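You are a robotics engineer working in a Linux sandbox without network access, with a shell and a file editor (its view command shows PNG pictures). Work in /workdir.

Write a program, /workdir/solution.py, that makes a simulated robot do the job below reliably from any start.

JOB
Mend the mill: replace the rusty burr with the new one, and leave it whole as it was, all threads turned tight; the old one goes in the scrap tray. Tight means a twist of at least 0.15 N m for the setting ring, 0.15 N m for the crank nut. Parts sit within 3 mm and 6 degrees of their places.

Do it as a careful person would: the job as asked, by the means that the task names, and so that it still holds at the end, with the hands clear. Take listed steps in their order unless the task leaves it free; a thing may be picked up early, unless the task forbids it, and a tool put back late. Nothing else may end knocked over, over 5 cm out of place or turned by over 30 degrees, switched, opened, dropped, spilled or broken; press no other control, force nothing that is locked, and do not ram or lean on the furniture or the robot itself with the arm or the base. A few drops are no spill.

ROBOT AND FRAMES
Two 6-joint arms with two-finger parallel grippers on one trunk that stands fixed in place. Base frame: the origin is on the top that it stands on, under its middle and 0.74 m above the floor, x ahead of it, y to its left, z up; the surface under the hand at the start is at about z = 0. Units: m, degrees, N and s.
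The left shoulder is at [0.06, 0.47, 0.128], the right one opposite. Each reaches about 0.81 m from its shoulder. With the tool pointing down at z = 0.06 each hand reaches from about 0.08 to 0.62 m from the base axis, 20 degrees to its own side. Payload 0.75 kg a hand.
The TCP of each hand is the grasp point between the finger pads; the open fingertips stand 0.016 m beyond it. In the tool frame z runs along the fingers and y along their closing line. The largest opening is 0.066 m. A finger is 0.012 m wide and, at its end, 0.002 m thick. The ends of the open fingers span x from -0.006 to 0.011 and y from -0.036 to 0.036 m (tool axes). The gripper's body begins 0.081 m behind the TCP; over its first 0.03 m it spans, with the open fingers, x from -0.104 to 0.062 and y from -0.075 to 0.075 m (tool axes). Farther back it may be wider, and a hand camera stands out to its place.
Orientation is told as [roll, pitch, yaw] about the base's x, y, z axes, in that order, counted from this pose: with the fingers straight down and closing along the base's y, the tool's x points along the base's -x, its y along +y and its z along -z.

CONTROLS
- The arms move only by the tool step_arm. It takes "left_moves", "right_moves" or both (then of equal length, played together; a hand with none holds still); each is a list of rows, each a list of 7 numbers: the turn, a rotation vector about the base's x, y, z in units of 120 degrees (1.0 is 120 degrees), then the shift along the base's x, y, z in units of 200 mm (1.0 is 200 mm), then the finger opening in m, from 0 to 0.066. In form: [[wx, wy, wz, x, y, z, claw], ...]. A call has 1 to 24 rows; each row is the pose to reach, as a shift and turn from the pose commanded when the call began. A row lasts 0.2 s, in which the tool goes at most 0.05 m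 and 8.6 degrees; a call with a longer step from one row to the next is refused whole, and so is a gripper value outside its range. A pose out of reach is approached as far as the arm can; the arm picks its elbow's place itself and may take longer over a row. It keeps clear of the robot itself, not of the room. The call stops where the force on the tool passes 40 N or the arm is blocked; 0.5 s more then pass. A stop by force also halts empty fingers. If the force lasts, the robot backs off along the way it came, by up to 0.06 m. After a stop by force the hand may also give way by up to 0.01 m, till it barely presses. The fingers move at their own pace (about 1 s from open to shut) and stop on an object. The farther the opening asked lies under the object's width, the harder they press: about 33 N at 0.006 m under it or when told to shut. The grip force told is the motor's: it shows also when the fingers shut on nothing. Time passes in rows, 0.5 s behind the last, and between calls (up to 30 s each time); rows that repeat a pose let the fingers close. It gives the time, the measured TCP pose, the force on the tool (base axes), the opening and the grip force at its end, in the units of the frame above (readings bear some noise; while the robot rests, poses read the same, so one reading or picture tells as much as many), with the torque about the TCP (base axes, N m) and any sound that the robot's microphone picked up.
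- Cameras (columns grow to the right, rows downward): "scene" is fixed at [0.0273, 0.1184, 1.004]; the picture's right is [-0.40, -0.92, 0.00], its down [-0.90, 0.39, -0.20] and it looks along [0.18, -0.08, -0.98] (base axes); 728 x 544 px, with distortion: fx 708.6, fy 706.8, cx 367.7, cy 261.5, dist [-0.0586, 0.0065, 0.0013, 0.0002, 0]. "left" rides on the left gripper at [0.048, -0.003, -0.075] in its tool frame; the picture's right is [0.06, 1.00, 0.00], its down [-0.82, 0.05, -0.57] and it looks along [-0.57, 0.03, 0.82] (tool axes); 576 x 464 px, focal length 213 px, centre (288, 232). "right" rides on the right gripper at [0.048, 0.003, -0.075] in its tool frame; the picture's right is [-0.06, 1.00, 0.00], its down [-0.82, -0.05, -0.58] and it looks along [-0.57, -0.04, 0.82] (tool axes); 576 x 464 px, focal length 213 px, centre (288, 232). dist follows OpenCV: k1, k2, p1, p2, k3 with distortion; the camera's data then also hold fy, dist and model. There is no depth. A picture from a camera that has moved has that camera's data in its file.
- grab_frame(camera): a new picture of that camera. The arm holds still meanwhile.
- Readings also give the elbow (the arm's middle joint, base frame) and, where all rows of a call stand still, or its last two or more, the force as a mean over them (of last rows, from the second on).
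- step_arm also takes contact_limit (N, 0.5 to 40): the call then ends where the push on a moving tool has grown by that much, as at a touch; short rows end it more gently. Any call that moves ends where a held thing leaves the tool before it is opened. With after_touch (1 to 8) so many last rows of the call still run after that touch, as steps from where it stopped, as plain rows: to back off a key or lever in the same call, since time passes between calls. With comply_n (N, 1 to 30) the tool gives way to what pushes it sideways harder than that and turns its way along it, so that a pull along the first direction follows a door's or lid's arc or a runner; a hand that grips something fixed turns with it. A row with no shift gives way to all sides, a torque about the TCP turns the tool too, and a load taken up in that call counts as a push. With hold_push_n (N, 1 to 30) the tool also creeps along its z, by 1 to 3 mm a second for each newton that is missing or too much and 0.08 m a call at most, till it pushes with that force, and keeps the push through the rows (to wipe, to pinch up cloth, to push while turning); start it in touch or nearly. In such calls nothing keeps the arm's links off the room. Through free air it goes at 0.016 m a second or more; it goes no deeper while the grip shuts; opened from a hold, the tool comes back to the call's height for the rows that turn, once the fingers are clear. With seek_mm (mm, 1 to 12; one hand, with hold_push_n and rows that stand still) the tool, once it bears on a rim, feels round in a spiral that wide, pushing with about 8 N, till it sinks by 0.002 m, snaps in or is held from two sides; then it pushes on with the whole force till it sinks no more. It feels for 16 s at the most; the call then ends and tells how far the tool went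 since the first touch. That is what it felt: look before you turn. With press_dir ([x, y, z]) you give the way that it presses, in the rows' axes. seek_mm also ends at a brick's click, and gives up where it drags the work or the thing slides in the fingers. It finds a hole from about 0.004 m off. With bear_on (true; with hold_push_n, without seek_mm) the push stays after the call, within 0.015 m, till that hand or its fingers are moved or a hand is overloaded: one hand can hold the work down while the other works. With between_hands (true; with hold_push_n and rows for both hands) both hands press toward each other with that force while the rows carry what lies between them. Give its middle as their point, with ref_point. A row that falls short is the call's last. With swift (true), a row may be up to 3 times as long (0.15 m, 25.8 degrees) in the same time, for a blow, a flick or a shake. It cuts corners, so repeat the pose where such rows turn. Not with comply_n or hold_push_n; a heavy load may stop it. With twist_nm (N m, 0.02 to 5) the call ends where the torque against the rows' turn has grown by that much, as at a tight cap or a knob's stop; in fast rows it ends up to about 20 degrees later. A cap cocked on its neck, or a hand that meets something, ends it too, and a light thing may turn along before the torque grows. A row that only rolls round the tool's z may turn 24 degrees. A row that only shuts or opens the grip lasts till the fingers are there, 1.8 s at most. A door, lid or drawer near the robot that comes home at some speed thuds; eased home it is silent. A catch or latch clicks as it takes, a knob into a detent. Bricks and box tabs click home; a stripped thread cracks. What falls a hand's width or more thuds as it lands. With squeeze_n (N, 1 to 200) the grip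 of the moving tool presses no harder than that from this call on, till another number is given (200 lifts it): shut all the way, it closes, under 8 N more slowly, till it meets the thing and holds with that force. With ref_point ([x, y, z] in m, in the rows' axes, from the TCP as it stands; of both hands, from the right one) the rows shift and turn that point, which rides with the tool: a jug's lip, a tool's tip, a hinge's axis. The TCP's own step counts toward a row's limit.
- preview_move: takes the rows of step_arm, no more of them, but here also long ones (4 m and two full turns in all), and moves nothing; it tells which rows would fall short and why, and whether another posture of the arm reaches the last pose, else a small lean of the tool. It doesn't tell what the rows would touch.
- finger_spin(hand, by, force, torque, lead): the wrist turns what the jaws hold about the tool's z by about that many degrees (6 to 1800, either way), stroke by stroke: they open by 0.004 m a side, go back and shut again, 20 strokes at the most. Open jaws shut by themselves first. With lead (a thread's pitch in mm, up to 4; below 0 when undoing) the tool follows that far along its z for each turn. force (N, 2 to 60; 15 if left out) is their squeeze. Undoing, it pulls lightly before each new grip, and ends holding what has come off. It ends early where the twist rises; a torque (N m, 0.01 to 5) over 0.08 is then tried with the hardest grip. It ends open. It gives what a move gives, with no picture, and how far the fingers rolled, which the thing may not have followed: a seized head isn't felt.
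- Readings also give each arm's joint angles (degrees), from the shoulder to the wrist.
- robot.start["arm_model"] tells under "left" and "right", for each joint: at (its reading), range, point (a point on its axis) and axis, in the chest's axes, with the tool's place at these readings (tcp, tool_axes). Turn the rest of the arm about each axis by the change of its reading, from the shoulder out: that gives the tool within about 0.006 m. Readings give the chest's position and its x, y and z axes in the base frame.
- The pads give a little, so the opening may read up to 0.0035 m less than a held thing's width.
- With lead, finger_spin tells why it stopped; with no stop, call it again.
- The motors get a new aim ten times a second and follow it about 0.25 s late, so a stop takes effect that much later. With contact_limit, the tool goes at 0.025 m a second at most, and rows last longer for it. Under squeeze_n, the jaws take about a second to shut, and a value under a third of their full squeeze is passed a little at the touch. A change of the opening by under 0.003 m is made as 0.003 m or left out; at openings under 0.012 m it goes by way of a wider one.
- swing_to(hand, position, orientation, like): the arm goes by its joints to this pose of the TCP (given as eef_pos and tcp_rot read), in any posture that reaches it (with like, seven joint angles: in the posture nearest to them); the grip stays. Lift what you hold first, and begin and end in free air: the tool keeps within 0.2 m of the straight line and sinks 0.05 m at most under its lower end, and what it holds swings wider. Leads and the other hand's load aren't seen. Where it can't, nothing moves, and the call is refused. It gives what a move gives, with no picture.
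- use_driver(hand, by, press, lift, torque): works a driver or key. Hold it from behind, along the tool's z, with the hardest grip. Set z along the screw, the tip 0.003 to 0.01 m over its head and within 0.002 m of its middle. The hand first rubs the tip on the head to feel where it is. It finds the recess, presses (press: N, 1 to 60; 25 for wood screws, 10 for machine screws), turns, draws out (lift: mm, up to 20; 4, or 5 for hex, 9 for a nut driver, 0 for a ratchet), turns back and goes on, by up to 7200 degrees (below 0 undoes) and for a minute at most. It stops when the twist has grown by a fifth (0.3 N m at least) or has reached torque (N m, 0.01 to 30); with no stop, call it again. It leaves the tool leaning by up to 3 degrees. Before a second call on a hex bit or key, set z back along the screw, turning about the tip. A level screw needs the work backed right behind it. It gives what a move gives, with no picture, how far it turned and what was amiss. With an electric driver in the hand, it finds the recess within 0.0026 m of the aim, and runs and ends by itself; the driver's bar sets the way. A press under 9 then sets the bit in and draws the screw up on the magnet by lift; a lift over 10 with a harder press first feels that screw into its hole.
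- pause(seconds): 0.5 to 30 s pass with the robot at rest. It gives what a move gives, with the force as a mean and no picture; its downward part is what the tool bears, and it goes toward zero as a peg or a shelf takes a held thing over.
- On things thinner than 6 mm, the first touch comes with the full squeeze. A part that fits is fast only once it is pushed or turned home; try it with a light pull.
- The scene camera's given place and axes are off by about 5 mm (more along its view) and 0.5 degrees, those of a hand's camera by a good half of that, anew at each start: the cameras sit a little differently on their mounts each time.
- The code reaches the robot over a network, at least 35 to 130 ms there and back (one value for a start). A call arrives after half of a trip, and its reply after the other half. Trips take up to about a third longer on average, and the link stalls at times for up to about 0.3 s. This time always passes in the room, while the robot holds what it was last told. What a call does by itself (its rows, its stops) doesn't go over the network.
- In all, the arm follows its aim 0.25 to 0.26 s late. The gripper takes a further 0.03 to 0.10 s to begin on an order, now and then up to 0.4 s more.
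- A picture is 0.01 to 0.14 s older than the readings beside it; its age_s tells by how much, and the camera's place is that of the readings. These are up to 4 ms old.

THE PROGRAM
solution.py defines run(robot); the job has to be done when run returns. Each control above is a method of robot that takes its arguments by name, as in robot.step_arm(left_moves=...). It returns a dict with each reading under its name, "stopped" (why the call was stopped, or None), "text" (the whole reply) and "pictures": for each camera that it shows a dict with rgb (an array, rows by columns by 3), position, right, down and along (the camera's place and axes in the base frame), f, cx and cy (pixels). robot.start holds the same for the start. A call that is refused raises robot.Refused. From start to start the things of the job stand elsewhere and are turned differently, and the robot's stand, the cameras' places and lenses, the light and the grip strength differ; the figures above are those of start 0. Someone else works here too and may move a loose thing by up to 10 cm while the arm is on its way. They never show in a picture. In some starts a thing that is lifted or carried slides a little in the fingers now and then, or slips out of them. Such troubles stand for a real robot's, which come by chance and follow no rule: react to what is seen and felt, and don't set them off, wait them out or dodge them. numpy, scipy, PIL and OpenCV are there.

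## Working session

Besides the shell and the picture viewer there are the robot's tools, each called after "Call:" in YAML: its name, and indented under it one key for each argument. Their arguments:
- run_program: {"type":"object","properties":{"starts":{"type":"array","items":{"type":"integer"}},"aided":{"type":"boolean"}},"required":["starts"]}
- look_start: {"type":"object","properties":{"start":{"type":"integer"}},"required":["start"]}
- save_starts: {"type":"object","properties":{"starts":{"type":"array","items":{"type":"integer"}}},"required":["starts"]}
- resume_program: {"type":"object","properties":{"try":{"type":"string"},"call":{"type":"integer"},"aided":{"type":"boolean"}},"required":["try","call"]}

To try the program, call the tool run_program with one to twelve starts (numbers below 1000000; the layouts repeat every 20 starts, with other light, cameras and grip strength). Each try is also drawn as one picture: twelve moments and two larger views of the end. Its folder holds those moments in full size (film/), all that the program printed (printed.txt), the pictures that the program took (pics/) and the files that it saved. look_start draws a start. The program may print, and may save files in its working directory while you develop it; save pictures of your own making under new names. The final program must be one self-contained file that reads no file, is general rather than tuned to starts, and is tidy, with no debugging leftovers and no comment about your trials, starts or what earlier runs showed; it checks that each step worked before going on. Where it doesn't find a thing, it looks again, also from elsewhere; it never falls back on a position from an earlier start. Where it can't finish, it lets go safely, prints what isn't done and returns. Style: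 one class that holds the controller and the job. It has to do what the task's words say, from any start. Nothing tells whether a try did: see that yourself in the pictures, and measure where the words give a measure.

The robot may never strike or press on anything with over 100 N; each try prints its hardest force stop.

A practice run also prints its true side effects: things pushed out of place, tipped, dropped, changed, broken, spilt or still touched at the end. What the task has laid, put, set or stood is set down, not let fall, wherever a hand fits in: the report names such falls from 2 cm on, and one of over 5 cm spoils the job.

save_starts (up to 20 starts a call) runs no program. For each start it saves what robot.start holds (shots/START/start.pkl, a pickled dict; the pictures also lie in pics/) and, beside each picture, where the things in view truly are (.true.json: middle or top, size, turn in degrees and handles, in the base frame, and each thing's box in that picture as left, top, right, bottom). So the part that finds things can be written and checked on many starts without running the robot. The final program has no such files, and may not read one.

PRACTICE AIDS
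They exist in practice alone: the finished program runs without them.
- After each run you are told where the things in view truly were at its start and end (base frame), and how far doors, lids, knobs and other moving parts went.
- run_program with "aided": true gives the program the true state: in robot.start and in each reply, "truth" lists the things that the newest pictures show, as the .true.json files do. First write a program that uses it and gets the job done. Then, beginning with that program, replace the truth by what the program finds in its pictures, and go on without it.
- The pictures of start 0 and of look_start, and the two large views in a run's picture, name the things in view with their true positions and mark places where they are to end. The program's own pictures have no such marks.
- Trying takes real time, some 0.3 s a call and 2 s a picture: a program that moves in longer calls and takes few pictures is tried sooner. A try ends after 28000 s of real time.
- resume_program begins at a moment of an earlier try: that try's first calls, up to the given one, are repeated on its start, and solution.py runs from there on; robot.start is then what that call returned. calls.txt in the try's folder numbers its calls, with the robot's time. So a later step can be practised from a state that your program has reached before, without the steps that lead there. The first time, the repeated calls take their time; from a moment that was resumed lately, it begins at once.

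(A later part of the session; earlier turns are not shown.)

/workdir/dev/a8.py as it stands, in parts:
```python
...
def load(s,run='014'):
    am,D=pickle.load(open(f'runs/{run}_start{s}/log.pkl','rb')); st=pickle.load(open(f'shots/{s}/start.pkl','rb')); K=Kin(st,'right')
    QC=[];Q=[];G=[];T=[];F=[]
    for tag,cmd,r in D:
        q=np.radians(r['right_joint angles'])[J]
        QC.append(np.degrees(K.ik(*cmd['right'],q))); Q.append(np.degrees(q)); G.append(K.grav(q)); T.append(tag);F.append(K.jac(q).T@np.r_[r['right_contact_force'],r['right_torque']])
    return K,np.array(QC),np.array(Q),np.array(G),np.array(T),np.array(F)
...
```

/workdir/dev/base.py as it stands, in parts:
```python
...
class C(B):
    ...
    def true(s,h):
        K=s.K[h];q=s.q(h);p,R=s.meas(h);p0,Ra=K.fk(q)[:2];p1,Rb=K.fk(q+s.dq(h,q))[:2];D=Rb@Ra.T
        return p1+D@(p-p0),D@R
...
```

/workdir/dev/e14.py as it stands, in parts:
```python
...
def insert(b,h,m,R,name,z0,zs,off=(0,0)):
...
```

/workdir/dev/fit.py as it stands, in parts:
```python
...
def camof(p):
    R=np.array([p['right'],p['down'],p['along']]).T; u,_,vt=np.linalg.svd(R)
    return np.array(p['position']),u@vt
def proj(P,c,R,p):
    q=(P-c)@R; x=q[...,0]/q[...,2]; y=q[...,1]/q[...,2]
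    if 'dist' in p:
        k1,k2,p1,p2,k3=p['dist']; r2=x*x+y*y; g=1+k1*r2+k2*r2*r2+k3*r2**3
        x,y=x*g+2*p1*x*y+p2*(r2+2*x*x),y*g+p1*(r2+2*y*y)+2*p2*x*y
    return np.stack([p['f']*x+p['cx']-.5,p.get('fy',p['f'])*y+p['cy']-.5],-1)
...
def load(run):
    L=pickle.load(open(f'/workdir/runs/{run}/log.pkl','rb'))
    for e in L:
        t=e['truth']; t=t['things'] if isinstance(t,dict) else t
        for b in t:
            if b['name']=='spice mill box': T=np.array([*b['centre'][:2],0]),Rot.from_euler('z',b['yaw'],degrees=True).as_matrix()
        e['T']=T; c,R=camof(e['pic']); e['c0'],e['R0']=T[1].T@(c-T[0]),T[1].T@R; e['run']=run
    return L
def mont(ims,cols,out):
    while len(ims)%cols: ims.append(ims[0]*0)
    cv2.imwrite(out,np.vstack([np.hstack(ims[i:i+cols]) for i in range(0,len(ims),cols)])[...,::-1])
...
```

```bash
cd /workdir && cat dev/fit2.py dev/r1.py dev/mont.py dev/z.py dev/lg.sh; python3 -c "
import pickle
g,L=pickle.load(open('dev/fit2.pkl','rb')); print({k:round(v*1000,2) for k,v in g.items()})"; cat dev/e15.py dev/e16.py dev/e17.py dev/e18.py
```

```text
from fit import *
import fit
g,L=pickle.load(open('/workdir/dev/fit.pkl','rb'))
free=['ab0','zb','ab','at','zt0','zt','ri','ro','zr','rn','zn0','zn1','rr']
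for it in range(10):
    rng=2
    H=np.eye(len(free))/.003**2;gr=np.zeros(len(free)); keep=[]
    for e in L:
        S,y,n=measure(g,e['c'],e['R'],e['pic'],rng,e['mask'])
        def f(z):
            gg=dict(g)
            for k,v in zip(free,z[6:]): gg[k]+=v
            return ((proj(pts(parts(gg),S),*move(e['c'],e['R'],z[:6]),e['pic'])-y)*n).sum(1)
        N=6+len(free); r=f(np.zeros(N)); J=np.stack([(f(np.eye(N)[i]*1e-5)-r)/1e-5 for i in range(N)],1)
        w=1/(1+(r/.4)**2); HH=J.T@(J*w[:,None]); bb=J.T@(w*r); Hi=np.linalg.inv(HH[:6,:6]); K=HH[6:,:6]@Hi
        H+=HH[6:,6:]-K@HH[:6,6:]; gr+=bb[6:]-K@bb[:6]; keep.append((Hi,HH,bb)); e['res']=np.median(abs(r))
    d=-np.linalg.solve(H,gr)*1.5
    for k,v in zip(free,d): g[k]+=v
    for e,(Hi,HH,bb) in zip(L,keep): e['c'],e['R']=move(e['c'],e['R'],-Hi@(bb[:6]+HH[:6,6:]@d)); e['cov']=Hi*.3**2
print({k:round(float(g[k])*1000,2) for k in free},np.median([e['res'] for e in L]))
pickle.dump((g,L),open('/workdir/dev/fit2.pkl','wb'))
np.set_printoptions(precision=1,suppress=True,linewidth=200,sign=' ')
for e in L:
    h=e['cam'];r=e['read'];T=e['T']
    p=np.array(r[h+'_eef_pos']);R=rpy(*r[h+'_tcp_rot']); c0,R0_=camof(e['pic']); c,Rc=T[1]@e['c']+T[0],T[1]@e['R']
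    D=Rc@R0_.T; pt=c+D@(p-c0)
    sy=1 if h=='left' else -1; az=np.arctan2(p[1]-sy*.47,p[0]-.06); Z=Rot.from_euler('z',az).as_matrix()
    print(e['run'][-1],h[0],'dp',Z.T@(pt-p)*1000,'dR',Z.T@Rot.from_matrix(D).as_rotvec(degrees=True),'q',np.array(r[h+'_joint angles'])[[0,1,3,4,5,6]],'sd',np.degrees(np.sqrt(np.diag(e['cov'])[3:])).round(2).tolist(),round(e['res'],2))
import json,glob,sys
sys.path.insert(0,'dev')
from base import *
for s in range(20):
    st=pickle.load(open(f'shots/{s}/start.pkl','rb'))
    t=json.load(open(glob.glob(f'shots/{s}/pics/*scene.true.json')[0])); t=t['things'] if isinstance(t,dict) else t
    d={x['name']:x for x in t if 'centre' in x}
    m=d['spice mill box']; out=f"{s:2d} mill {m['centre'][:2]} yaw {m['yaw']:4.0f} "
    for h in('right','left'):
        sh=np.array(st['arm_model'][h]['point'][1])+st['chest position']
        r=np.hypot(*(np.array(m['centre'][:2])-sh[:2]))
        # tilt needed at z=.175, .21
        need=[]
        for z in(.178,.215):
            for tl in range(0,60):
                w=np.hypot(r-.2*np.sin(np.radians(tl)),z+.2*np.cos(np.radians(tl))-sh[2])
                if w<.598: break
            need.append(tl)
        out+=f" {h[0]} r {r:.3f} az {azim(h,m['centre']):4.0f} tilt {need}"
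    for k in('scrap tray','mill parts board','new burr'):
        if k in d: out+=f" {k[-5:]} {d[k]['centre'][:2]} {d[k]['yaw']:.0f}"
    print(out)
print(sh)
import sys
from PIL import Image, ImageDraw
# usage: mont.py out cols scale [crop l,t,r,b] files...
out,cols,sc=sys.argv[1],int(sys.argv[2]),float(sys.argv[3]); fs=sys.argv[4:]
crop=None
if ',' in fs[0]: crop=tuple(int(x) for x in fs[0].split(',')); fs=fs[1:]
ims=[]
for f in fs:
    im=Image.open(f).convert('RGB')
    if crop: im=im.crop(crop)
    im=im.resize((int(im.width*sc),int(im.height*sc)),Image.LANCZOS)
    ImageDraw.Draw(im).text((3,3),'/'.join(f.split('/')[-3:]).replace('pics/','').replace('.png',''),fill=(0,255,0))
    ims.append(im)
w=max(i.width for i in ims);h=max(i.height for i in ims)
W=Image.new('RGB',(w*cols,h*((len(ims)+cols-1)//cols)))
for k,i in enumerate(ims): W.paste(i,((k%cols)*w,(k//cols)*h))
W.save(out)
import sys,numpy as np,cv2
from PIL import Image, ImageDraw
# z.py out cols size gamma file:cx,cy,r ...
out,cols,sz,g=sys.argv[1],int(sys.argv[2]),int(sys.argv[3]),float(sys.argv[4]); it=sys.argv[5:]
W=Image.new('RGB',(sz*cols,sz*((len(it)+cols-1)//cols)))
for k,s in enumerate(it):
    f,c=s.split(':'); cx,cy,r=[int(x) for x in c.split(',')]
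    im=Image.open(f).convert('RGB').crop((cx-r,cy-r,cx+r,cy+r))
    im=Image.fromarray((255*(np.array(im)/255.)**g).astype(np.uint8)).resize((sz,sz),Image.BICUBIC)
    ImageDraw.Draw(im).text((3,3),f.split('/')[-1]+' '+c,fill=(0,255,0))
    W.paste(im,((k%cols)*sz,(k//cols)*sz))
W.save(out)
#!/bin/bash
cat runs/$1/log.txt | sed 's/stop None | \[\]//; s/spice mill //; s/mill spring[^;]*;//; s/  */ /g' | awk '{ if ($0 ~ /^ (box|setting|crank|mill)/) printf " |%s", $0; else printf "\n%s", $0 }' | cut -c1-${2:-240}; echo; tail -1 runs/$1/calls.txt
{'zb0': 0.8, 'zb': np.float64(6.72), 'ab': np.float64(50.55), 'at': np.float64(57.91), 'zt0': np.float64(59.87), 'zt': np.float64(64.87), 'ri': np.float64(44.72), 'ro': np.float64(47.77), 'zr': np.float64(95.06), 'rn': np.float64(12.7), 'zn0': np.float64(160.97), 'zn1': np.float64(169.56), 'rr': np.float64(15.28), 'kx': 82.0, 'kr': 12.0, 'kz': 166.0, 'ab0': np.float64(60.9)}
def run(robot):
    b=resume(robot,'015_start0'); h='right'
    m=np.array([.210,-.003,0]); R=rpy(0,0,205)
    for k in range(3): b.roll(h,-20); b.tshow(h,'small'); b.peek('ring','box')
    b.roll(h,-210); b.tshow(h,'turned'); b.peek('ring','box')
    for i in range(3):
        b.grip(h,.042); b.tgo(h,m+[0,0,.14],rpy(0,0,-65)); b.roll(h,270); b.tshow(h,'back'); b.peek('ring','box')
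        b.grip(h,0,squeeze_n=25); b.tshow(h,'shut'); b.roll(h,-270); b.tshow(h,'turned'); b.peek('ring','box')
    b.grip(h,.042); b.tgo(h,m+[0,0,.139],rpy(0,0,-65)); b.roll(h,270); b.tshow(h,'back'); b.grip(h,0,squeeze_n=200); b.tshow(h,'shut');
    b.mark('before tight')
    b.go(h,b.cmd[h][0]-[0,0,.012]); b.tshow(h,'press')
    for i in range(26):
        b.roll(h,-8); b.tshow(h,'t'); b.peek('ring','box')
        if abs(b.last[h+'_torque'][2])>.4: break
    b.mark('tight')
exec(open('/workdir/dev/e14.py').read().split('def run')[0])
def run(robot):
    b=resume(robot,'016_start0'); h='right'
    m=np.array([.210,-.003,0])
    for i in range(9): b.roll(h,2); b.tshow(h,'undo'); b.peek('ring','box')
    b.roll(h,40); b.tshow(h,'undo'); b.peek('ring','box')
    r=b.roll(h,-120,step=6,twist_nm=.2); b.tshow(h,'twist'); b.peek('ring','box'); print(r['text'])
    b.grip(h,.042); b.resync(h); b.tshow(h,'resync'); b.tgo(h,b.true(h)[0]+[0,0,.05]); b.roll(h,-100)
    R=rpy(0,0,72); c=np.array([.272,-.198])-.042*np.array([np.cos(np.radians(72)),np.sin(np.radians(72))])
    pick(b,h,c,.027,R,.034,25)
    R=rpy(0,0,80)
    insert(b,h,m,R,'mill crank',.188,(.175,.168,.162,.156,.15))
    b.mark('crank on')
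    b.grip(h,.034); b.tgo(h,m+[0,0,.20],R); b.snap(h); b.snap('left'); b.things('mill crank')
    pick(b,h,(.26,-.3),.03,rpy(0,0,30),.04,25)
    b.tgo(h,m+[0,0,.22],rpy(0,0,72)); b.roll(h,133)
    b.mark('nut above')
    insert(b,h,m,rpy(0,0,205),'crank nut',.192,(.185,.18,.176,.172,.168,.164))
    b.mark('nut on')
def run(robot):
    b=resume(robot,'017_start0'); h='right'
    m=np.array([.210,-.003,0]); R=rpy(0,0,-65)
    b.tgo(h,m+[-.0017,-.0007,.170],rpy(0,0,205)); b.roll(h,-270); b.tshow(h,'turned'); b.peek('nut','box','mill crank')
    for i in range(9):
        b.grip(h,.036); b.tgo(h,m+[0,0,.171-i*.0004],R); b.roll(h,270); b.tshow(h,'back')
        b.grip(h,0,squeeze_n=25); r=b.roll(h,-270,step=12,twist_nm=.1); b.tshow(h,'turned'); b.peek('nut','box','mill crank')
        if r['stopped']: break
    b.cmd[h]=b.meas(h); b.grip(h,.036); b.tgo(h,m+[0,0,.17]); b.tshow(h,'open'); b.peek('nut','box','mill crank'); b.grip(h,0,squeeze_n=200); b.tshow(h,'shut');
    b.mark('before tight')
    b.go(h,b.cmd[h][0]-[0,0,.012]); b.tshow(h,'press')
    for i in range(26):
        b.roll(h,-4); b.tshow(h,'t'); b.peek('nut','box','mill crank')
        if abs(b.last[h+'_torque'][2])>.6: break
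    b.mark('tight')
exec(open('/workdir/dev/e14.py').read().split('def run')[0])
def run(robot):
    b=resume(robot); h='right'; b.w[h]=.042; b.resync(h)
    m=np.array([.210,-.003,0])
    b.tgo(h,b.true(h)[0]+[0,0,.05]); b.roll(h,-100)
    pick(b,h,(.26,-.3),.028,rpy(0,0,30),.04,25)
    b.tgo(h,m+[0,0,.22],rpy(0,0,72)); b.roll(h,133)
    mm=insert(b,h,m,rpy(0,0,205),'crank nut',.192,(.18,.172,.166))
    R=rpy(0,0,-65)
    b.roll(h,-270); b.tshow(h,'turned'); b.peek('nut','box')
    for i in range(7):
        b.grip(h,.036); b.tgo(h,m+[0,0,.168-i*.0004],R); b.roll(h,270); b.tshow(h,'back')
        b.grip(h,0,squeeze_n=200); r=b.roll(h,-270 if i<6 else -180); b.tshow(h,'turned'); b.peek('nut','box')
    b.grip(h,.036); b.roll(h,180); b.grip(h,0);
    b.mark('before tight')
    b.go(h,b.cmd[h][0]-[0,0,.012]); b.tshow(h,'press')
    for i in range(60):
        b.roll(h,-4); b.tshow(h,'t'); b.peek('nut')
        if abs(b.last[h+'_torque'][2])>.27: break
    for i in range(10):
        b.roll(h,3); b.tshow(h,'u'); b.peek('nut')
    b.mark('tight')
```

```bash
cd /workdir && python3 dev/r1.py; ls shots/0 shots/0/pics; cat shots/0/pics/*scene*.true.json | head -c 3500
```

```text
 0 mill [0.21, 0.0] yaw   63  r r 0.493 az   72 tilt [0, 0] l r 0.493 az  -72 tilt [0, 0]  tray [0.291, 0.189] 97 board [0.308, -0.257] 90  burr [0.321, -0.212] 34
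 1 mill [0.265, -0.03] yaw   73  r r 0.485 az   65 tilt [0, 0] l r 0.540 az  -68 tilt [0, 5]  tray [0.288, 0.174] 70 board [0.32, -0.264] 123  burr [0.318, -0.282] 8
 2 mill [0.34, 0.001] yaw  111  r r 0.548 az   59 tilt [2, 7] l r 0.546 az  -59 tilt [1, 7]  tray [0.314, 0.158] 89 board [0.294, -0.275] 84  burr [0.268, -0.258] 140
 3 mill [0.224, -0.005] yaw  118  r r 0.493 az   71 tilt [0, 0] l r 0.503 az  -71 tilt [0, 0]  tray [0.151, 0.165] 95 board [0.262, -0.241] 88  burr [0.115, -0.154] -96
 4 mill [0.341, -0.011] yaw   88  r r 0.538 az   59 tilt [0, 4] l r 0.557 az  -60 tilt [4, 10]  tray [0.272, 0.171] 114 board [0.294, -0.296] 55  burr [0.334, -0.295] 15
 5 mill [0.252, 0.02] yaw   71  r r 0.526 az   69 tilt [0, 1] l r 0.489 az  -67 tilt [0, 0]  tray [0.321, 0.179] 80 board [0.306, -0.312] 114  burr [0.307, -0.28] -79
 6 mill [0.236, -0.053] yaw   51  r r 0.453 az   67 tilt [0, 0] l r 0.552 az  -71 tilt [3, 8]  tray [0.293, 0.122] 78 board [0.245, -0.297] 83  burr [0.201, -0.255] 107
 7 mill [0.162, -0.028] yaw  132  r r 0.454 az   77 tilt [0, 0] l r 0.508 az  -78 tilt [0, 0]  tray [0.335, 0.171] 68 board [0.279, -0.265] 88  burr [0.194, -0.272] 29
 8 mill [0.22, -0.029] yaw   88  r r 0.469 az   70 tilt [0, 0] l r 0.524 az  -72 tilt [0, 0]  tray [0.314, 0.157] 96 board [0.284, -0.235] 104  burr [0.205, -0.213] -116
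 9 mill [0.213, 0.007] yaw   36  r r 0.501 az   72 tilt [0, 0] l r 0.488 az  -72 tilt [0, 0]  tray [0.314, 0.174] 90 board [0.366, -0.244] 87  burr [0.373, -0.187] 19
10 mill [0.373, -0.006] yaw  110  r r 0.559 az   56 tilt [5, 10] l r 0.570 az  -57 tilt [8, 13]  tray [0.346, 0.182] 126 board [0.366, -0.291] 77  burr [0.322, -0.179] -177
11 mill [0.284, -0.022] yaw  115  r r 0.501 az   63 tilt [0, 0] l r 0.541 az  -66 tilt [0, 5]  tray [0.249, 0.191] 118 board [0.275, -0.276] 89  burr [0.31, -0.183] -23
12 mill [0.174, -0.013] yaw  123  r r 0.471 az   76 tilt [0, 0] l r 0.496 az  -77 tilt [0, 0]  tray [0.318, 0.153] 104 board [0.296, -0.257] 97  burr [0.209, -0.173] 131
13 mill [0.276, -0.026] yaw   19  r r 0.494 az   64 tilt [0, 0] l r 0.541 az  -66 tilt [0, 5]  tray [0.298, 0.153] 63 board [0.279, -0.285] 112  burr [0.224, -0.319] -178
14 mill [0.161, 0.013] yaw   55  r r 0.494 az   78 tilt [0, 0] l r 0.468 az  -78 tilt [0, 0]  tray [0.279, 0.194] 66 board [0.267, -0.23] 55  burr [0.313, -0.217] -17
15 mill [0.256, -0.017] yaw  116  r r 0.494 az   67 tilt [0, 0] l r 0.525 az  -68 tilt [0, 1]  tray [0.318, 0.16] 115 board [0.289, -0.236] 88  burr [0.223, -0.243] -126
16 mill [0.329, -0.036] yaw   93  r r 0.511 az   58 tilt [0, 0] l r 0.573 az  -62 tilt [9, 14]  tray [0.27, 0.188] 81 board [0.288, -0.29] 115  burr [0.273, -0.281] 137
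17 mill [0.22, 0.013] yaw   60  r r 0.509 az   72 tilt [0, 0] l r 0.484 az  -71 tilt [0, 0]  tray [0.217, 0.193] 105 board [0.266, -0.244] 121  burr [0.187, -0.145] -165
18 mill [0.305, 0.003] yaw  120  r r 0.533 az   63 tilt [0, 3] l r 0.527 az  -62 tilt [0, 1]  tray [0.317, 0.186] 105 board [0.297, -0.297] 84  burr [0.279, -0.264] -10
19 mill [0.17, -0.008] yaw   88  r r 0.475 az   77 tilt [0, 0] l r 0.490 az  -77 tilt [0, 0]  tray [0.323, 0.111] 105 board [0.32, -0.233] 125  burr [0.253, -0.154] -103
[ 0.06  0.47  0.13]
shots/0:
pics
start.pkl

shots/0/pics:
000_left.json
000_left.png
000_left.true.json
000_right.json
000_right.png
000_right.true.json
000_scene.json
000_scene.png
000_scene.true.json
{"time_s": 0.0, "things": [{"name": "spice mill box", "centre": [0.21, 0.0, 0.08], "size": [0.12, 0.12, 0.16], "yaw": 63.0, "tilt": 0, "foot_top_z": [0.0, 0.16], "box": [347, 201, 437, 297]}, {"name": "new burr", "centre": [0.321, -0.212, 0.029], "size": [0.035, 0.035, 0.042], "yaw": 34.0, "tilt": 0, "foot_top_z": [0.008, 0.05], "box": [479, 113, 503, 142]}, {"name": "mill crank", "centre": [0.23, 0.037, 0.157], "size": [0.104, 0.024, 0.04], "yaw": 63.0, "tilt": 0, "foot_top_z": [0.137, 0.177], "box": [319, 210, 401, 238]}, {"name": "setting ring", "centre": [0.21, 0.0, 0.132], "size": [0.03, 0.03, 0.01], "yaw": 63.0, "tilt": 0, "foot_top_z": [0.127, 0.137], "box": [383, 224, 407, 244]}, {"name": "crank nut", "centre": [0.21, 0.0, 0.161], "size": [0.024, 0.024, 0.023], "yaw": 63.0, "tilt": 0, "foot_top_z": [0.149, 0.172], "box": [386, 215, 407, 237]}, {"name": "rusty burr", "centre": [0.21, 0.0, 0.091], "size": [0.035, 0.035, 0.042], "yaw": 63.0, "tilt": 0, "foot_top_z": [0.07, 0.112], "box": [381, 236, 406, 256]}, {"name": "scrap tray", "top": [0.291, 0.189, 0.004], "size":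 [0.104, 0.084], "yaw": 97.0}, {"name": "scrap tray", "centre": [0.291, 0.189, 0.012], "size": [0.11, 0.09, 0.024], "yaw": 97.0, "tilt": 0, "foot_top_z": [0.0, 0.024], "box": [200, 209, 294, 297]}, {"name": "mill parts board", "centre": [0.308, -0.257, 0.009], "size": [0.22, 0.18, 0.017], "yaw": 90.0, "tilt": 0, "foot_top_z": [0.0, 0.017], "box": [433, 80, 609, 206]}]}
```

View /workdir/start0/pics/000_scene.png

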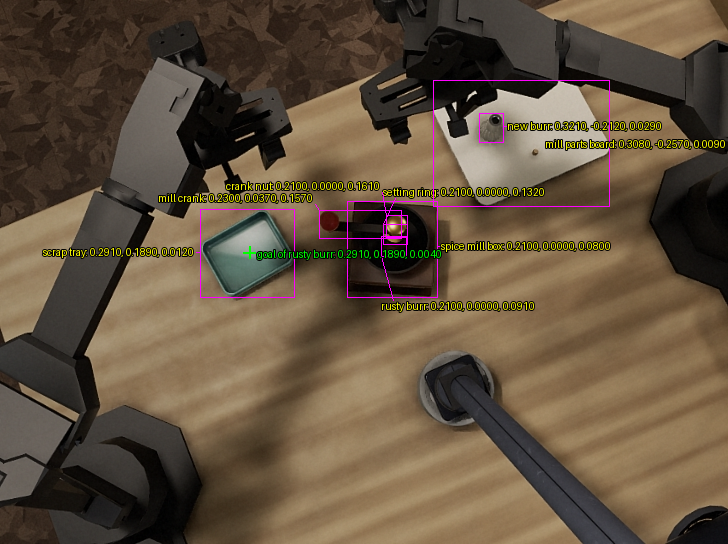

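```bash
cd /workdir && python3 -c "
import pickle,numpy as np
for run in ['009_start0','010_start0','013_start0','015_start0','017_start0']:
    L=pickle.load(open(f'runs/{run}/log.pkl','rb'))
    print(run,len(L))
    for i,e in enumerate(L):
        h=e['cam']
        if h=='scene': print('  ',i,h); continue
        r=e['read']; print('  ',i,h,e['tag'],r[h+'_eef_pos'],r[h+'_tcp_rot'],r[h+'_width'])
"; ls runs/015_start0/pics | head -40; cat dev/e14.py
```

```text
009_start0 8
   0 right nut [0.2599, -0.3006, 0.075] [-2.5, 1.9, 45.8] 0.0401
   1 right burr top [0.3364, -0.2019, 0.0684] [-3.8, 20.6, 44.7] 0.066
   2 right burr top [0.3095, -0.1911, 0.0631] [-0.4, 22.5, 135.7] 0.066
   3 right burr [0.3208, -0.2096, 0.0722] [-2.8, 2.0, 46.0] 0.066
   4 right burr [0.3212, -0.2087, 0.0507] [-2.7, 0.6, 45.9] 0.066
   5 right mill [0.2039, 0.0029, 0.2045] [-2.9, 1.0, 70.1] 0.066
   6 right mill top [0.1941, 0.0139, 0.1593] [-0.4, 28.2, 160.8] 0.066
   7 right mill [0.2075, 0.0033, 0.1702] [-3.0, 2.2, 70.6] 0.0341
010_start0 12
   0 right  [0.2068, 0.0036, 0.1528] [-2.1, -1.0, 70.6] 0.0341
   1 left  [0.1684, 0.1288, 0.1887] [0.9, -48.5, -73.3] 0.066
   2 right  [0.2066, 0.0026, 0.1526] [-2.5, -0.7, 70.7] 0.0188
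   3 left  [0.1684, 0.1288, 0.1887] [0.9, -48.5, -73.3] 0.066
   4 left  [0.1684, 0.1288, 0.1887] [0.9, -48.5, -73.3] 0.066
   5 right  [0.2061, 0.0017, 0.1896] [-2.5, -0.6, 70.6] 0.0188
   6 right crank [0.2603, -0.2408, 0.0707] [-2.1, 2.6, 71.7] 0.0398
   7 right mill [0.207, 0.004, 0.1837] [-2.9, 0.9, 70.5] 0.0498
   8 right mill [0.2075, 0.005, 0.1746] [0.6, 3.1, 160.5] 0.0498
   9 right mill top [0.1927, 0.0125, 0.1636] [-2.2, 27.4, 160.7] 0.0498
   10 right mill [0.2065, 0.0051, 0.1751] [0.1, -1.6, -64.4] 0.0418
   11 left  [0.1684, 0.1288, 0.1887] [0.9, -48.5, -73.3] 0.066
013_start0 21
   0 left  [0.1684, 0.1288, 0.1887] [0.9, -48.5, -73.3] 0.066
   1 right ring [0.3437, -0.2353, 0.0584] [-0.9, 2.7, 45.6] 0.0447
   2 right  [0.2054, 0.0016, 0.1932] [-1.3, 1.5, 71.3] 0.0345
   3 left  [0.1684, 0.1288, 0.1887] [0.9, -48.5, -73.2] 0.066
   4 right  [0.2092, 0.0008, 0.1297] [-2.3, -0.8, 71.5] 0.0345
   5 right  [0.208, 0.0013, 0.1297] [-2.3, -0.8, 71.5] 0.0153
   6 left  [0.1684, 0.1288, 0.1887] [0.9, -48.5, -73.2] 0.066
   7 right  [0.2089, 0.002, 0.1961] [-2.2, -1.0, 71.4] 0.0153
   8 left  [0.1684, 0.1288, 0.1887] [0.9, -48.5, -73.2] 0.066
   9 right spring [0.305, -0.2555, 0.0632] [-0.8, 2.5, 45.5] 0.0343
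   10 right  [0.2065, -0.0007, 0.1965] [-1.4, 1.8, 71.3] 0.0343
   11 left  [0.1684, 0.1288, 0.1887] [0.9, -48.5, -73.2] 0.066
   12 right  [0.2082, 0.0012, 0.1121] [-2.4, -0.9, 72.0] 0.0343
   13 right  [0.2081, 0.0011, 0.1123] [-2.3, -0.9, 71.9] 0.0188
   14 left  [0.1684, 0.1288, 0.1887] [0.9, -48.5, -73.2] 0.066
   15 right  [0.2077, 0.0013, 0.2273] [-2.2, -1.9, 71.7] 0.0187
   16 left  [0.1684, 0.1288, 0.1887] [0.9, -48.5, -73.2] 0.066
   17 right rusty [0.1976, -0.2618, 0.0661] [-1.0, 2.0, 56.0] 0.0337
   18 right  [0.2068, 0.0013, 0.1942] [-1.4, 1.7, 71.1] 0.0497
   19 left  [0.1684, 0.1288, 0.1887] [0.9, -48.5, -73.2] 0.066
   20 right  [0.2057, 0.0012, 0.1401] [-1.4, 2.3, 71.5] 0.0497
015_start0 13
   0 right before [0.3227, -0.2958, 0.0942] [-1.7, 1.8, 110.4] 0.0335
   1 right held [0.2074, 0.002, 0.2218] [-2.2, -1.2, 71.1] 0.0186
   2 left held [0.1684, 0.1288, 0.1887] [0.9, -48.5, -73.2] 0.066
   3 right  [0.2091, 0.0033, 0.1832] [-2.3, -0.2, 71.3] 0.0336
   4 left  [0.1684, 0.1288, 0.1887] [0.9, -48.5, -73.2] 0.066
   5 right before [0.3074, -0.2505, 0.0723] [-2.2, 0.0, 72.4] 0.0296
   6 right held [0.2095, -0.0032, 0.199] [-2.2, -1.6, 71.4] 0.0154
   7 left held [0.1684, 0.1288, 0.1887] [0.9, -48.5, -73.2] 0.066
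   8 right  [0.2083, 0.0023, 0.184] [-2.3, -0.7, 71.4] 0.0344
   9 left  [0.1684, 0.1288, 0.1887] [0.9, -48.5, -73.2] 0.066
   10 right before [0.3511, -0.2291, 0.0707] [-1.5, 1.8, 120.2] 0.0454
   11 right held [0.2084, 0.0023, 0.1993] [0.4, 2.7, -155.9] 0.0295
   12 left held [0.1684, 0.1288, 0.1887] [0.9, -48.5, -73.2] 0.066
017_start0 8
   0 right before [0.2618, -0.235, 0.0679] [-2.2, -0.3, 72.5] 0.0335
   1 right held [0.2078, -0.0005, 0.1971] [-2.4, -1.0, 79.2] 0.0188
   2 left held [0.1684, 0.1288, 0.1887] [0.8, -48.5, -73.2] 0.066
   3 right  [0.208, 0.0019, 0.2018] [-2.5, -0.7, 79.4] 0.0338
   4 left  [0.1684, 0.1288, 0.1887] [0.8, -48.5, -73.2] 0.066
   5 right before [0.2663, -0.2966, 0.0721] [-1.7, -1.6, 30.4] 0.0398
   6 right held [0.2088, 0.0031, 0.1934] [1.3, 1.9, -156.0] 0.023
   7 left held [0.1684, 0.1288, 0.1887] [0.8, -48.5, -73.2] 0.066
350_right.json
350_right.png
365_right.json
365_right.png
366_right.json
366_right.png
367_left.json
367_left.png
376_right.json
376_right.png
378_left.json
378_left.png
380_left.json
380_left.png
382_left.json
382_left.png
385_left.json
385_left.png
387_left.json
387_left.png
389_left.json
389_left.png
391_left.json
391_left.png
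394_right.json
394_right.png
395_left.json
395_left.png
398_right.json
398_right.png
413_right.json
413_right.png
414_right.json
414_right.png
415_left.json
415_left.png
420_right.json
420_right.png
422_left.json
422_left.png
def pick(b,h,P,z,R,w,n):
    P=np.array([*P,0.]); b.tgo(h,P+[0,0,.19],R,w=w); b.tgo(h,P+[0,0,z+.04],R); b.snap(h,'before'); bias=b.aim(h,P+[0,0,z+.02],R); b.tgo(h,P+bias+[0,0,z-.003],R,step=.01); b.tshow(h,'at')
    b.grip(h,0,squeeze_n=n); b.tshow(h,'shut'); b.tgo(h,P+[0,0,.1],R); b.tgo(h,P+[0,0,.22],R)
def insert(b,h,m,R,name,z0,zs,off=(0,0)):
    b.tgo(h,m+[0,0,z0+.008],R); t=b.peek(name,'box',cam=h); b.snap(h,'held'); b.snap('left','held')
    e=np.array(T(t,name)['centre'])-b.true(h)[0]; e[2]=0
    if name=='mill crank': e=e-0.042*np.array([np.cos(np.radians(T(t,name)['yaw'])),np.sin(np.radians(T(t,name)['yaw'])),0])
    print('in hand',e*1000)
    m=m-e+[*off,0]; bias=b.aim(h,m+[0,0,z0],R); b.peek(name,'box',cam=h)
    for z in zs:
        b.tgo(h,m+bias+[0,0,z],R,step=.005); b.tshow(h,'down %.3f'%z); b.peek(name,'box',cam='left')
    return m+bias
def run(robot):
    b=resume(robot,'013_start0'); h='right'; b.resync(h)
    m=np.array([.210,-.003,0]); R=rpy(0,0,72)
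    pick(b,h,(.318,-.298),.052,rpy(0,0,110),.034,25)
    insert(b,h,m,R,'new burr',.212,(.195,.185,.175,.16,.14,.12,.108))
    b.grip(h,.034); b.tgo(h,m+[0,0,.19],R); b.snap(h); b.snap('left'); b.things('new burr')
    pick(b,h,(.305,-.255),.028,rpy(0,0,72),.03,8)
    insert(b,h,m,R,'mill spring',.188,(.17,.16,.145,.13,.126))
    b.grip(h,.034); b.tgo(h,m+[0,0,.19],R); b.snap(h); b.snap('left'); b.things('spring')
    pick(b,h,(.348,-.233),.027,rpy(0,0,120),.045,25)
    b.tgo(h,m+[0,0,.2],rpy(0,0,120)); b.roll(h,85)
    b.mark('ring above')
    insert(b,h,m,rpy(0,0,205),'setting ring',.187,(.172,.165,.158,.152,.147,.143))
    b.mark('ring on')
```

```bash
cd /workdir && cat > dev/mlog.py <<'EOF'
import sys,pickle,numpy as np,cv2
# mlog.py out cols crop(l,t,r,b) scale gamma run:i ...
out,cols=sys.argv[1],int(sys.argv[2]); l,t,r,b=[int(x) for x in sys.argv[3].split(',')]; sc=float(sys.argv[4]); g=float(sys.argv[5]); ims=[]; C={}
for s in sys.argv[6:]:
    run,idx=s.split(':')
    if run not in C: C[run]=pickle.load(open(f'/workdir/runs/{run}/log.pkl','rb'))
    for i in idx.split(','):
        e=C[run][int(i)]; im=e['pic']['rgb'][t:b,l:r]; im=(255*(im/255.)**g).astype(np.uint8)
        im=cv2.resize(im,None,fx=sc,fy=sc,interpolation=cv2.INTER_CUBIC); cv2.putText(im,f"{run[:3]}:{i} {e.get('tag','')}",(3,14),0,.5,(0,255,0)); ims.append(im)
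while len(ims)%cols: ims.append(ims[0]*0)
cv2.imwrite(out,np.vstack([np.hstack(ims[i:i+cols]) for i in range(0,len(ims),cols)])[...,::-1])
EOF
python3 dev/mlog.py v/a.png 3 178,110,398,290 2.4 .75 015_start0:1,6,11 017_start0:1,6,3 013_start0:18,2,10; python3 dev/mlog.py v/b.png 3 138,100,438,340 1.8 .9 015_start0:0,5,10 017_start0:0,5 009_start0:1,3,4 013_start0:17
```

```text
(no output)
```

View /workdir/v/a.png

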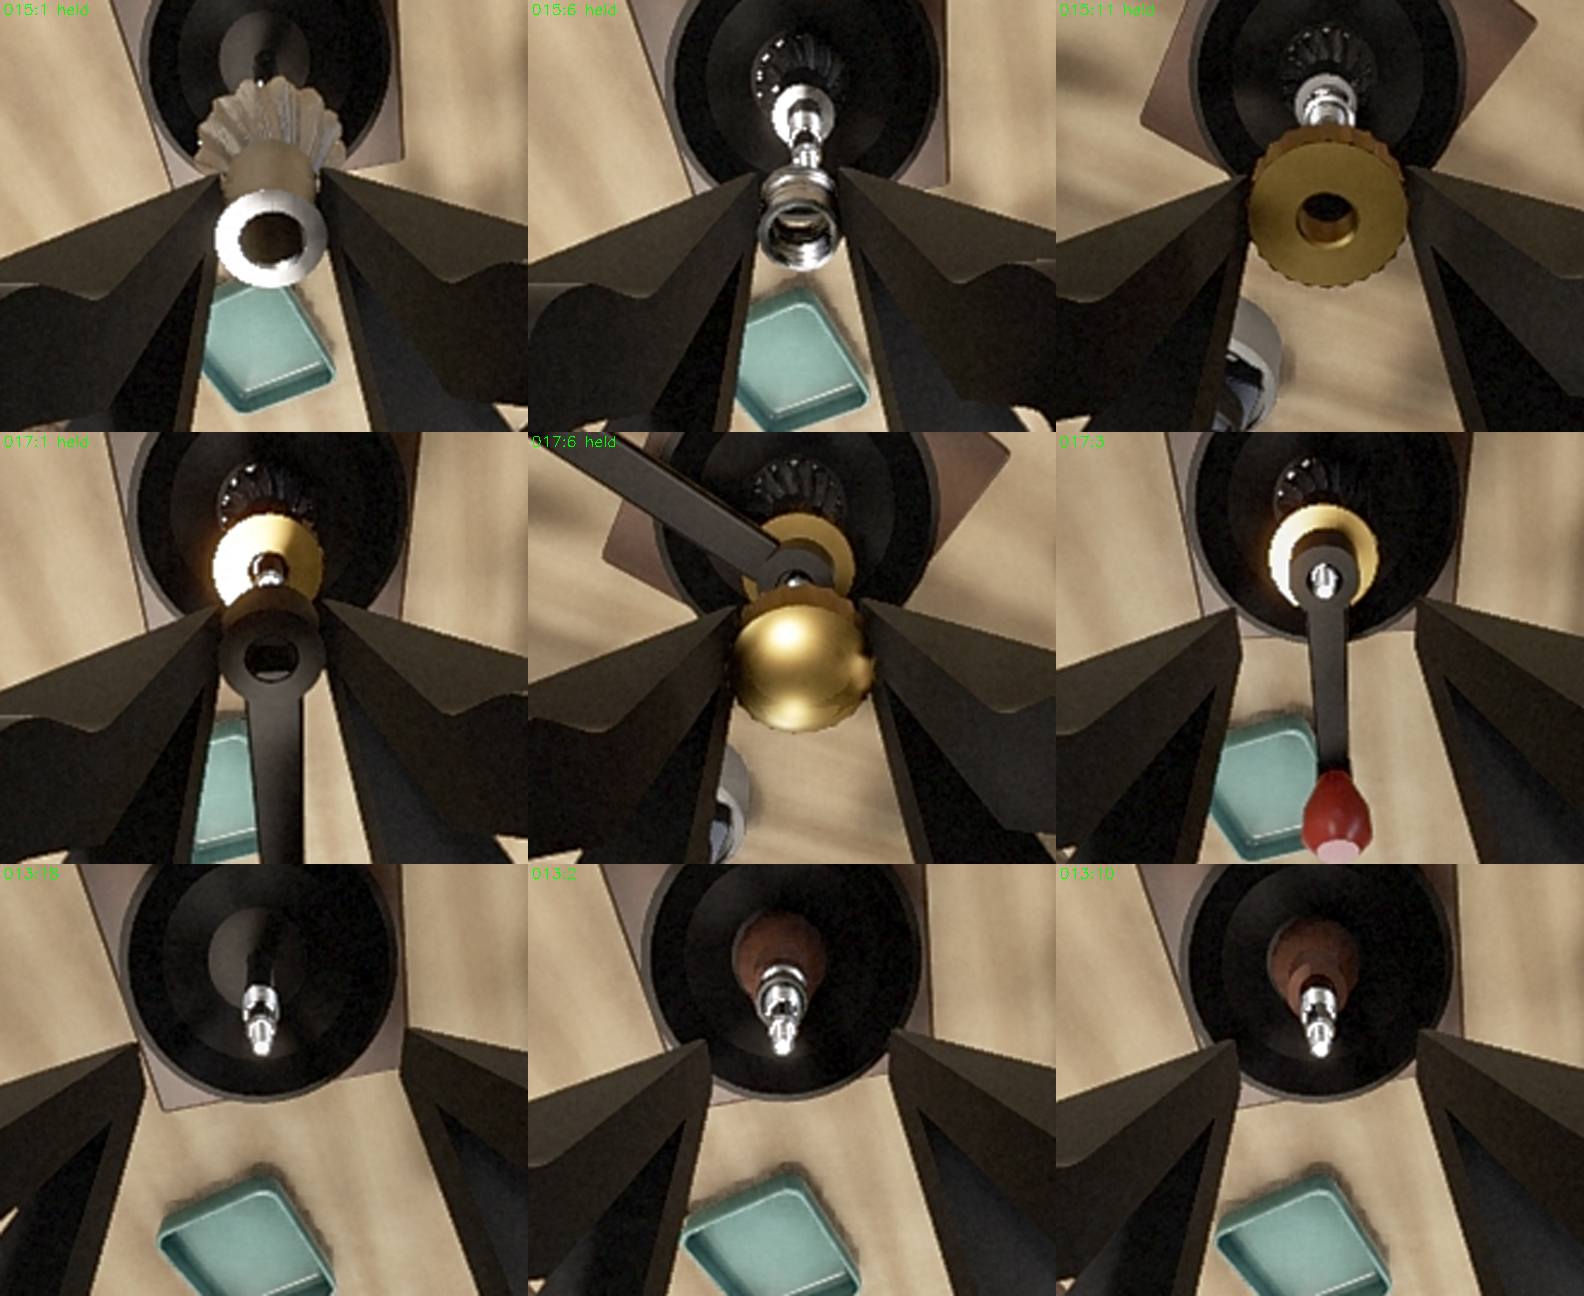

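View /workdir/v/b.png

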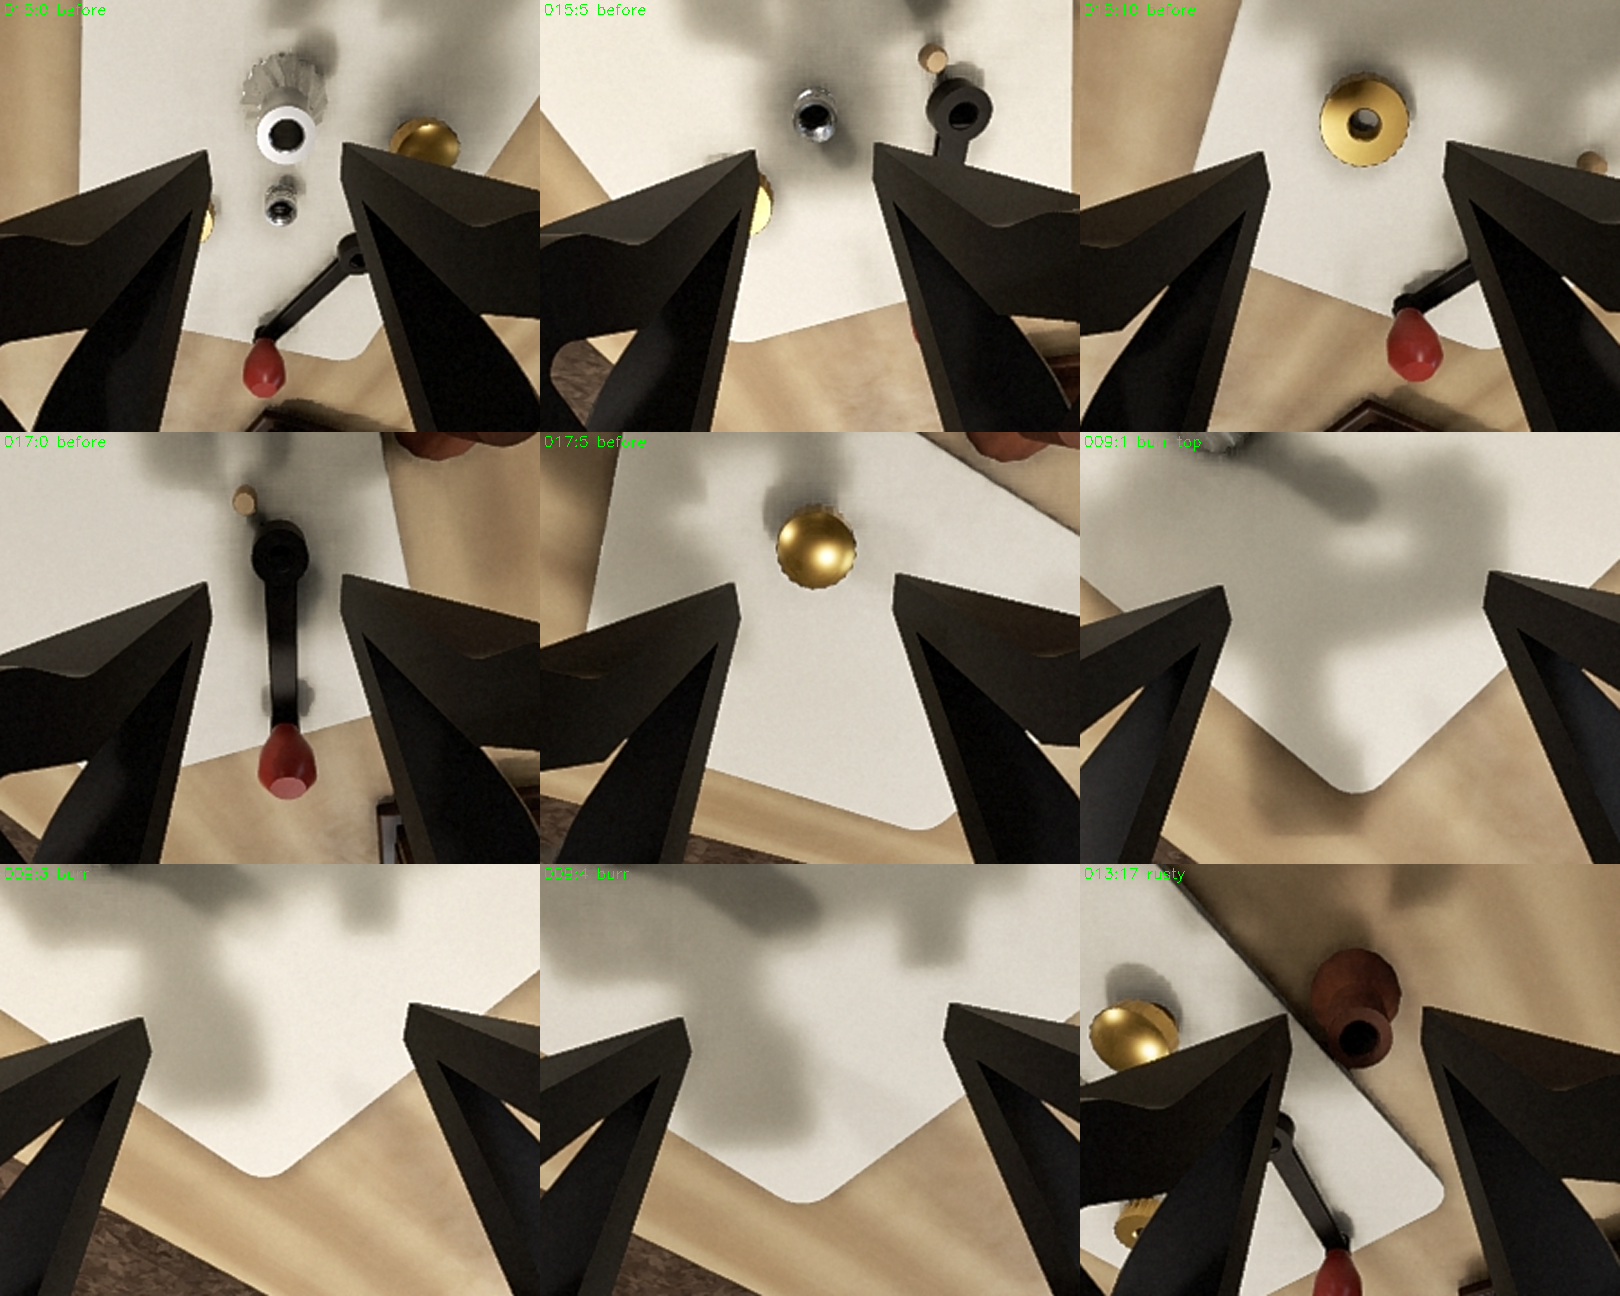

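```bash
cd /workdir && cat > dev/a10.py <<'EOF'
import sys,json,glob; sys.path.insert(0,'dev')
from fit import *
st=pickle.load(open('shots/0/start.pkl','rb'))
for k,v in st['arm_model']['right'].items(): print(k,v)
print(st['arm_model']['left']['axis'])
tiles=[]
for s in range(40):
    st=pickle.load(open(f'shots/{s}/start.pkl','rb')); p=st['pictures']['scene']; c,R=camof(p)
    t=json.load(open(glob.glob(f'shots/{s}/pics/*scene.true.json')[0]))['things']; d={x['name']:x for x in t if 'centre' in x}
    im=p['rgb'].astype(float); med=np.median(im.reshape(-1,3),0)
    def col(P):
        u,v=proj(np.array(P),c,R,p).round().astype(int); return np.median(im[v-2:v+3,u-2:u+3].reshape(-1,3),0)
    m=d['spice mill box']; a=np.radians(m['yaw']); kn=[m['centre'][0]+.082*np.cos(a),m['centre'][1]+.082*np.sin(a),.17]
    u,v=proj(np.array(kn),c,R,p).round().astype(int); w=cv2.blur(im,(3,3))[v-14:v+15,u-14:u+15].reshape(-1,3); k=w[np.argsort(-(w[:,0]+10)/(w[:,1]+10))[20]]
    if s%3==0: print(s,'med',med,'knob',k,'tray',col(d['scrap tray']['centre']),'box',col([m['centre'][0]-.05*np.cos(a)+.05*np.sin(a),m['centre'][1]-.05*np.sin(a)-.05*np.cos(a),.066]), 'board',col(d['mill parts board']['centre']))
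    b=d['mill parts board']; a=np.radians(b['yaw']); X,Y=np.meshgrid(np.arange(-.13,.13,.001),np.arange(.11,-.11,-.001))
    P=np.stack([b['centre'][0]+X*np.cos(a)-Y*np.sin(a),b['centre'][1]+X*np.sin(a)+Y*np.cos(a),X*0+.012],-1); uv=proj(P,c,R,p).astype(np.float32)
    if s<20: tiles.append(cv2.remap(p['rgb'],uv[...,0],uv[...,1],1))
mont(tiles,5,'v/a.png')
EOF
python3 dev/a10.py
```

```text
at [61.35, 24.34, 0.0, 48.26, 0.01, 108.25, 61.14]
range [[-175.0, 175.0], [-104.0, 70.0], [0.0, 0.0], [2.0, 178.0], [-175.0, 175.0], [-105.0, 126.0], [-175.0, 175.0]]
point [[0.06, -0.47, -0.048], [0.06, -0.47, 0.0], [0.06, -0.47, 0.0], [0.1453, -0.3139, 0.2488], [0.2368, -0.1464, 0.3087], [0.2826, -0.0627, 0.3386], [0.2818, -0.0641, 0.2338]]
axis [[0.0, 0.0, 1.0], [-0.8775, 0.4795, 0.0], [0.0, 0.0, 0.0], [-0.8775, 0.4795, 0.0], [0.4576, 0.8373, 0.2991], [-0.8775, 0.4795, 0.0001], [-0.0072, -0.0129, -0.9999]]
slides [False, False, False, False, False, False, False]
tcp [0.2812, -0.0653, 0.1389]
tool_axes [[-1.0, -0.0028, 0.0064], [-0.0029, 0.9999, -0.0129], [-0.0064, -0.0129, -0.9999]]
[[0.0, 0.0, -1.0], [0.7752, 0.6317, 0.0], [0.0, 0.0, 0.0], [0.7752, 0.6317, 0.0], [-0.6202, 0.7612, -0.1894], [0.7752, 0.6317, 0.0002], [0.01, -0.0126, 0.9999]]
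0 med [ 106.   91.   67.] knob [ 65.56  12.     7.22] tray [ 143.  157.  147.] box [ 61.  44.  33.] board [ 173.  163.  143.]
3 med [ 122.  102.   76.] knob [ 99.11  23.56  15.22] tray [ 55.  84.  77.] box [ 88.  68.  54.] board [ 171.  166.  149.]
6 med [ 108.   98.   80.] knob [ 71.67  15.22  11.67] tray [ 143.  168.  170.] box [ 147.  124.  100.] board [ 155.  151.  142.]
9 med [ 93.  78.  59.] knob [ 76.22  13.78   8.44] tray [ 63.  85.  75.] box [ 70.  52.  36.] board [ 190.  181.  166.]
12 med [ 135.  115.   89.] knob [ 58.67  10.44   6.89] tray [ 155.  182.  179.] box [ 64.  48.  37.] board [ 148.  145.  131.]
15 med [ 126.  103.   80.] knob [ 106.56   26.78   15.44] tray [ 196.  207.  193.] box [ 53.  42.  32.] board [ 38.  36.  33.]
18 med [ 127.  111.   88.] knob [ 85.56  17.22  12.67] tray [ 170.  192.  187.] box [ 91.  72.  64.] board [ 154.  147.  133.]
21 med [ 120.  104.   83.] knob [ 63.11  12.56   8.  ] tray [ 113.  148.  144.] box [ 74.  53.  41.] board [ 159.  156.  146.]
24 med [ 122.  104.   86.] knob [ 111.44   28.22   22.89] tray [ 133.  176.  169.] box [ 98.  72.  58.] board [ 162.  154.  136.]
27 med [ 91.  77.  69.] knob [ 104.11   25.89   19.22] tray [ 137.  163.  162.] box [ 143.  118.   92.] board [ 135.  128.  118.]
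30 med [ 139.  119.   97.] knob [ 135.67   37.44   27.33] tray [ 126.  168.  166.] box [ 97.  72.  58.] board [ 216.  213.  204.]
33 med [ 123.  109.   94.] knob [ 99.56  27.33  22.78] tray [ 163.  191.  194.] box [ 124.  106.   99.] board [ 161.  159.  151.]
36 med [ 83.  69.  58.] knob [ 104.22   28.78   23.56] tray [ 137.  173.  164.] box [ 78.  58.  47.] board [ 94.  90.  83.]
39 med [ 140.  119.   92.] knob [ 94.44  26.    20.  ] tray [  98.  136.  129.] box [ 92.  72.  60.] board [ 179.  176.  166.]
```

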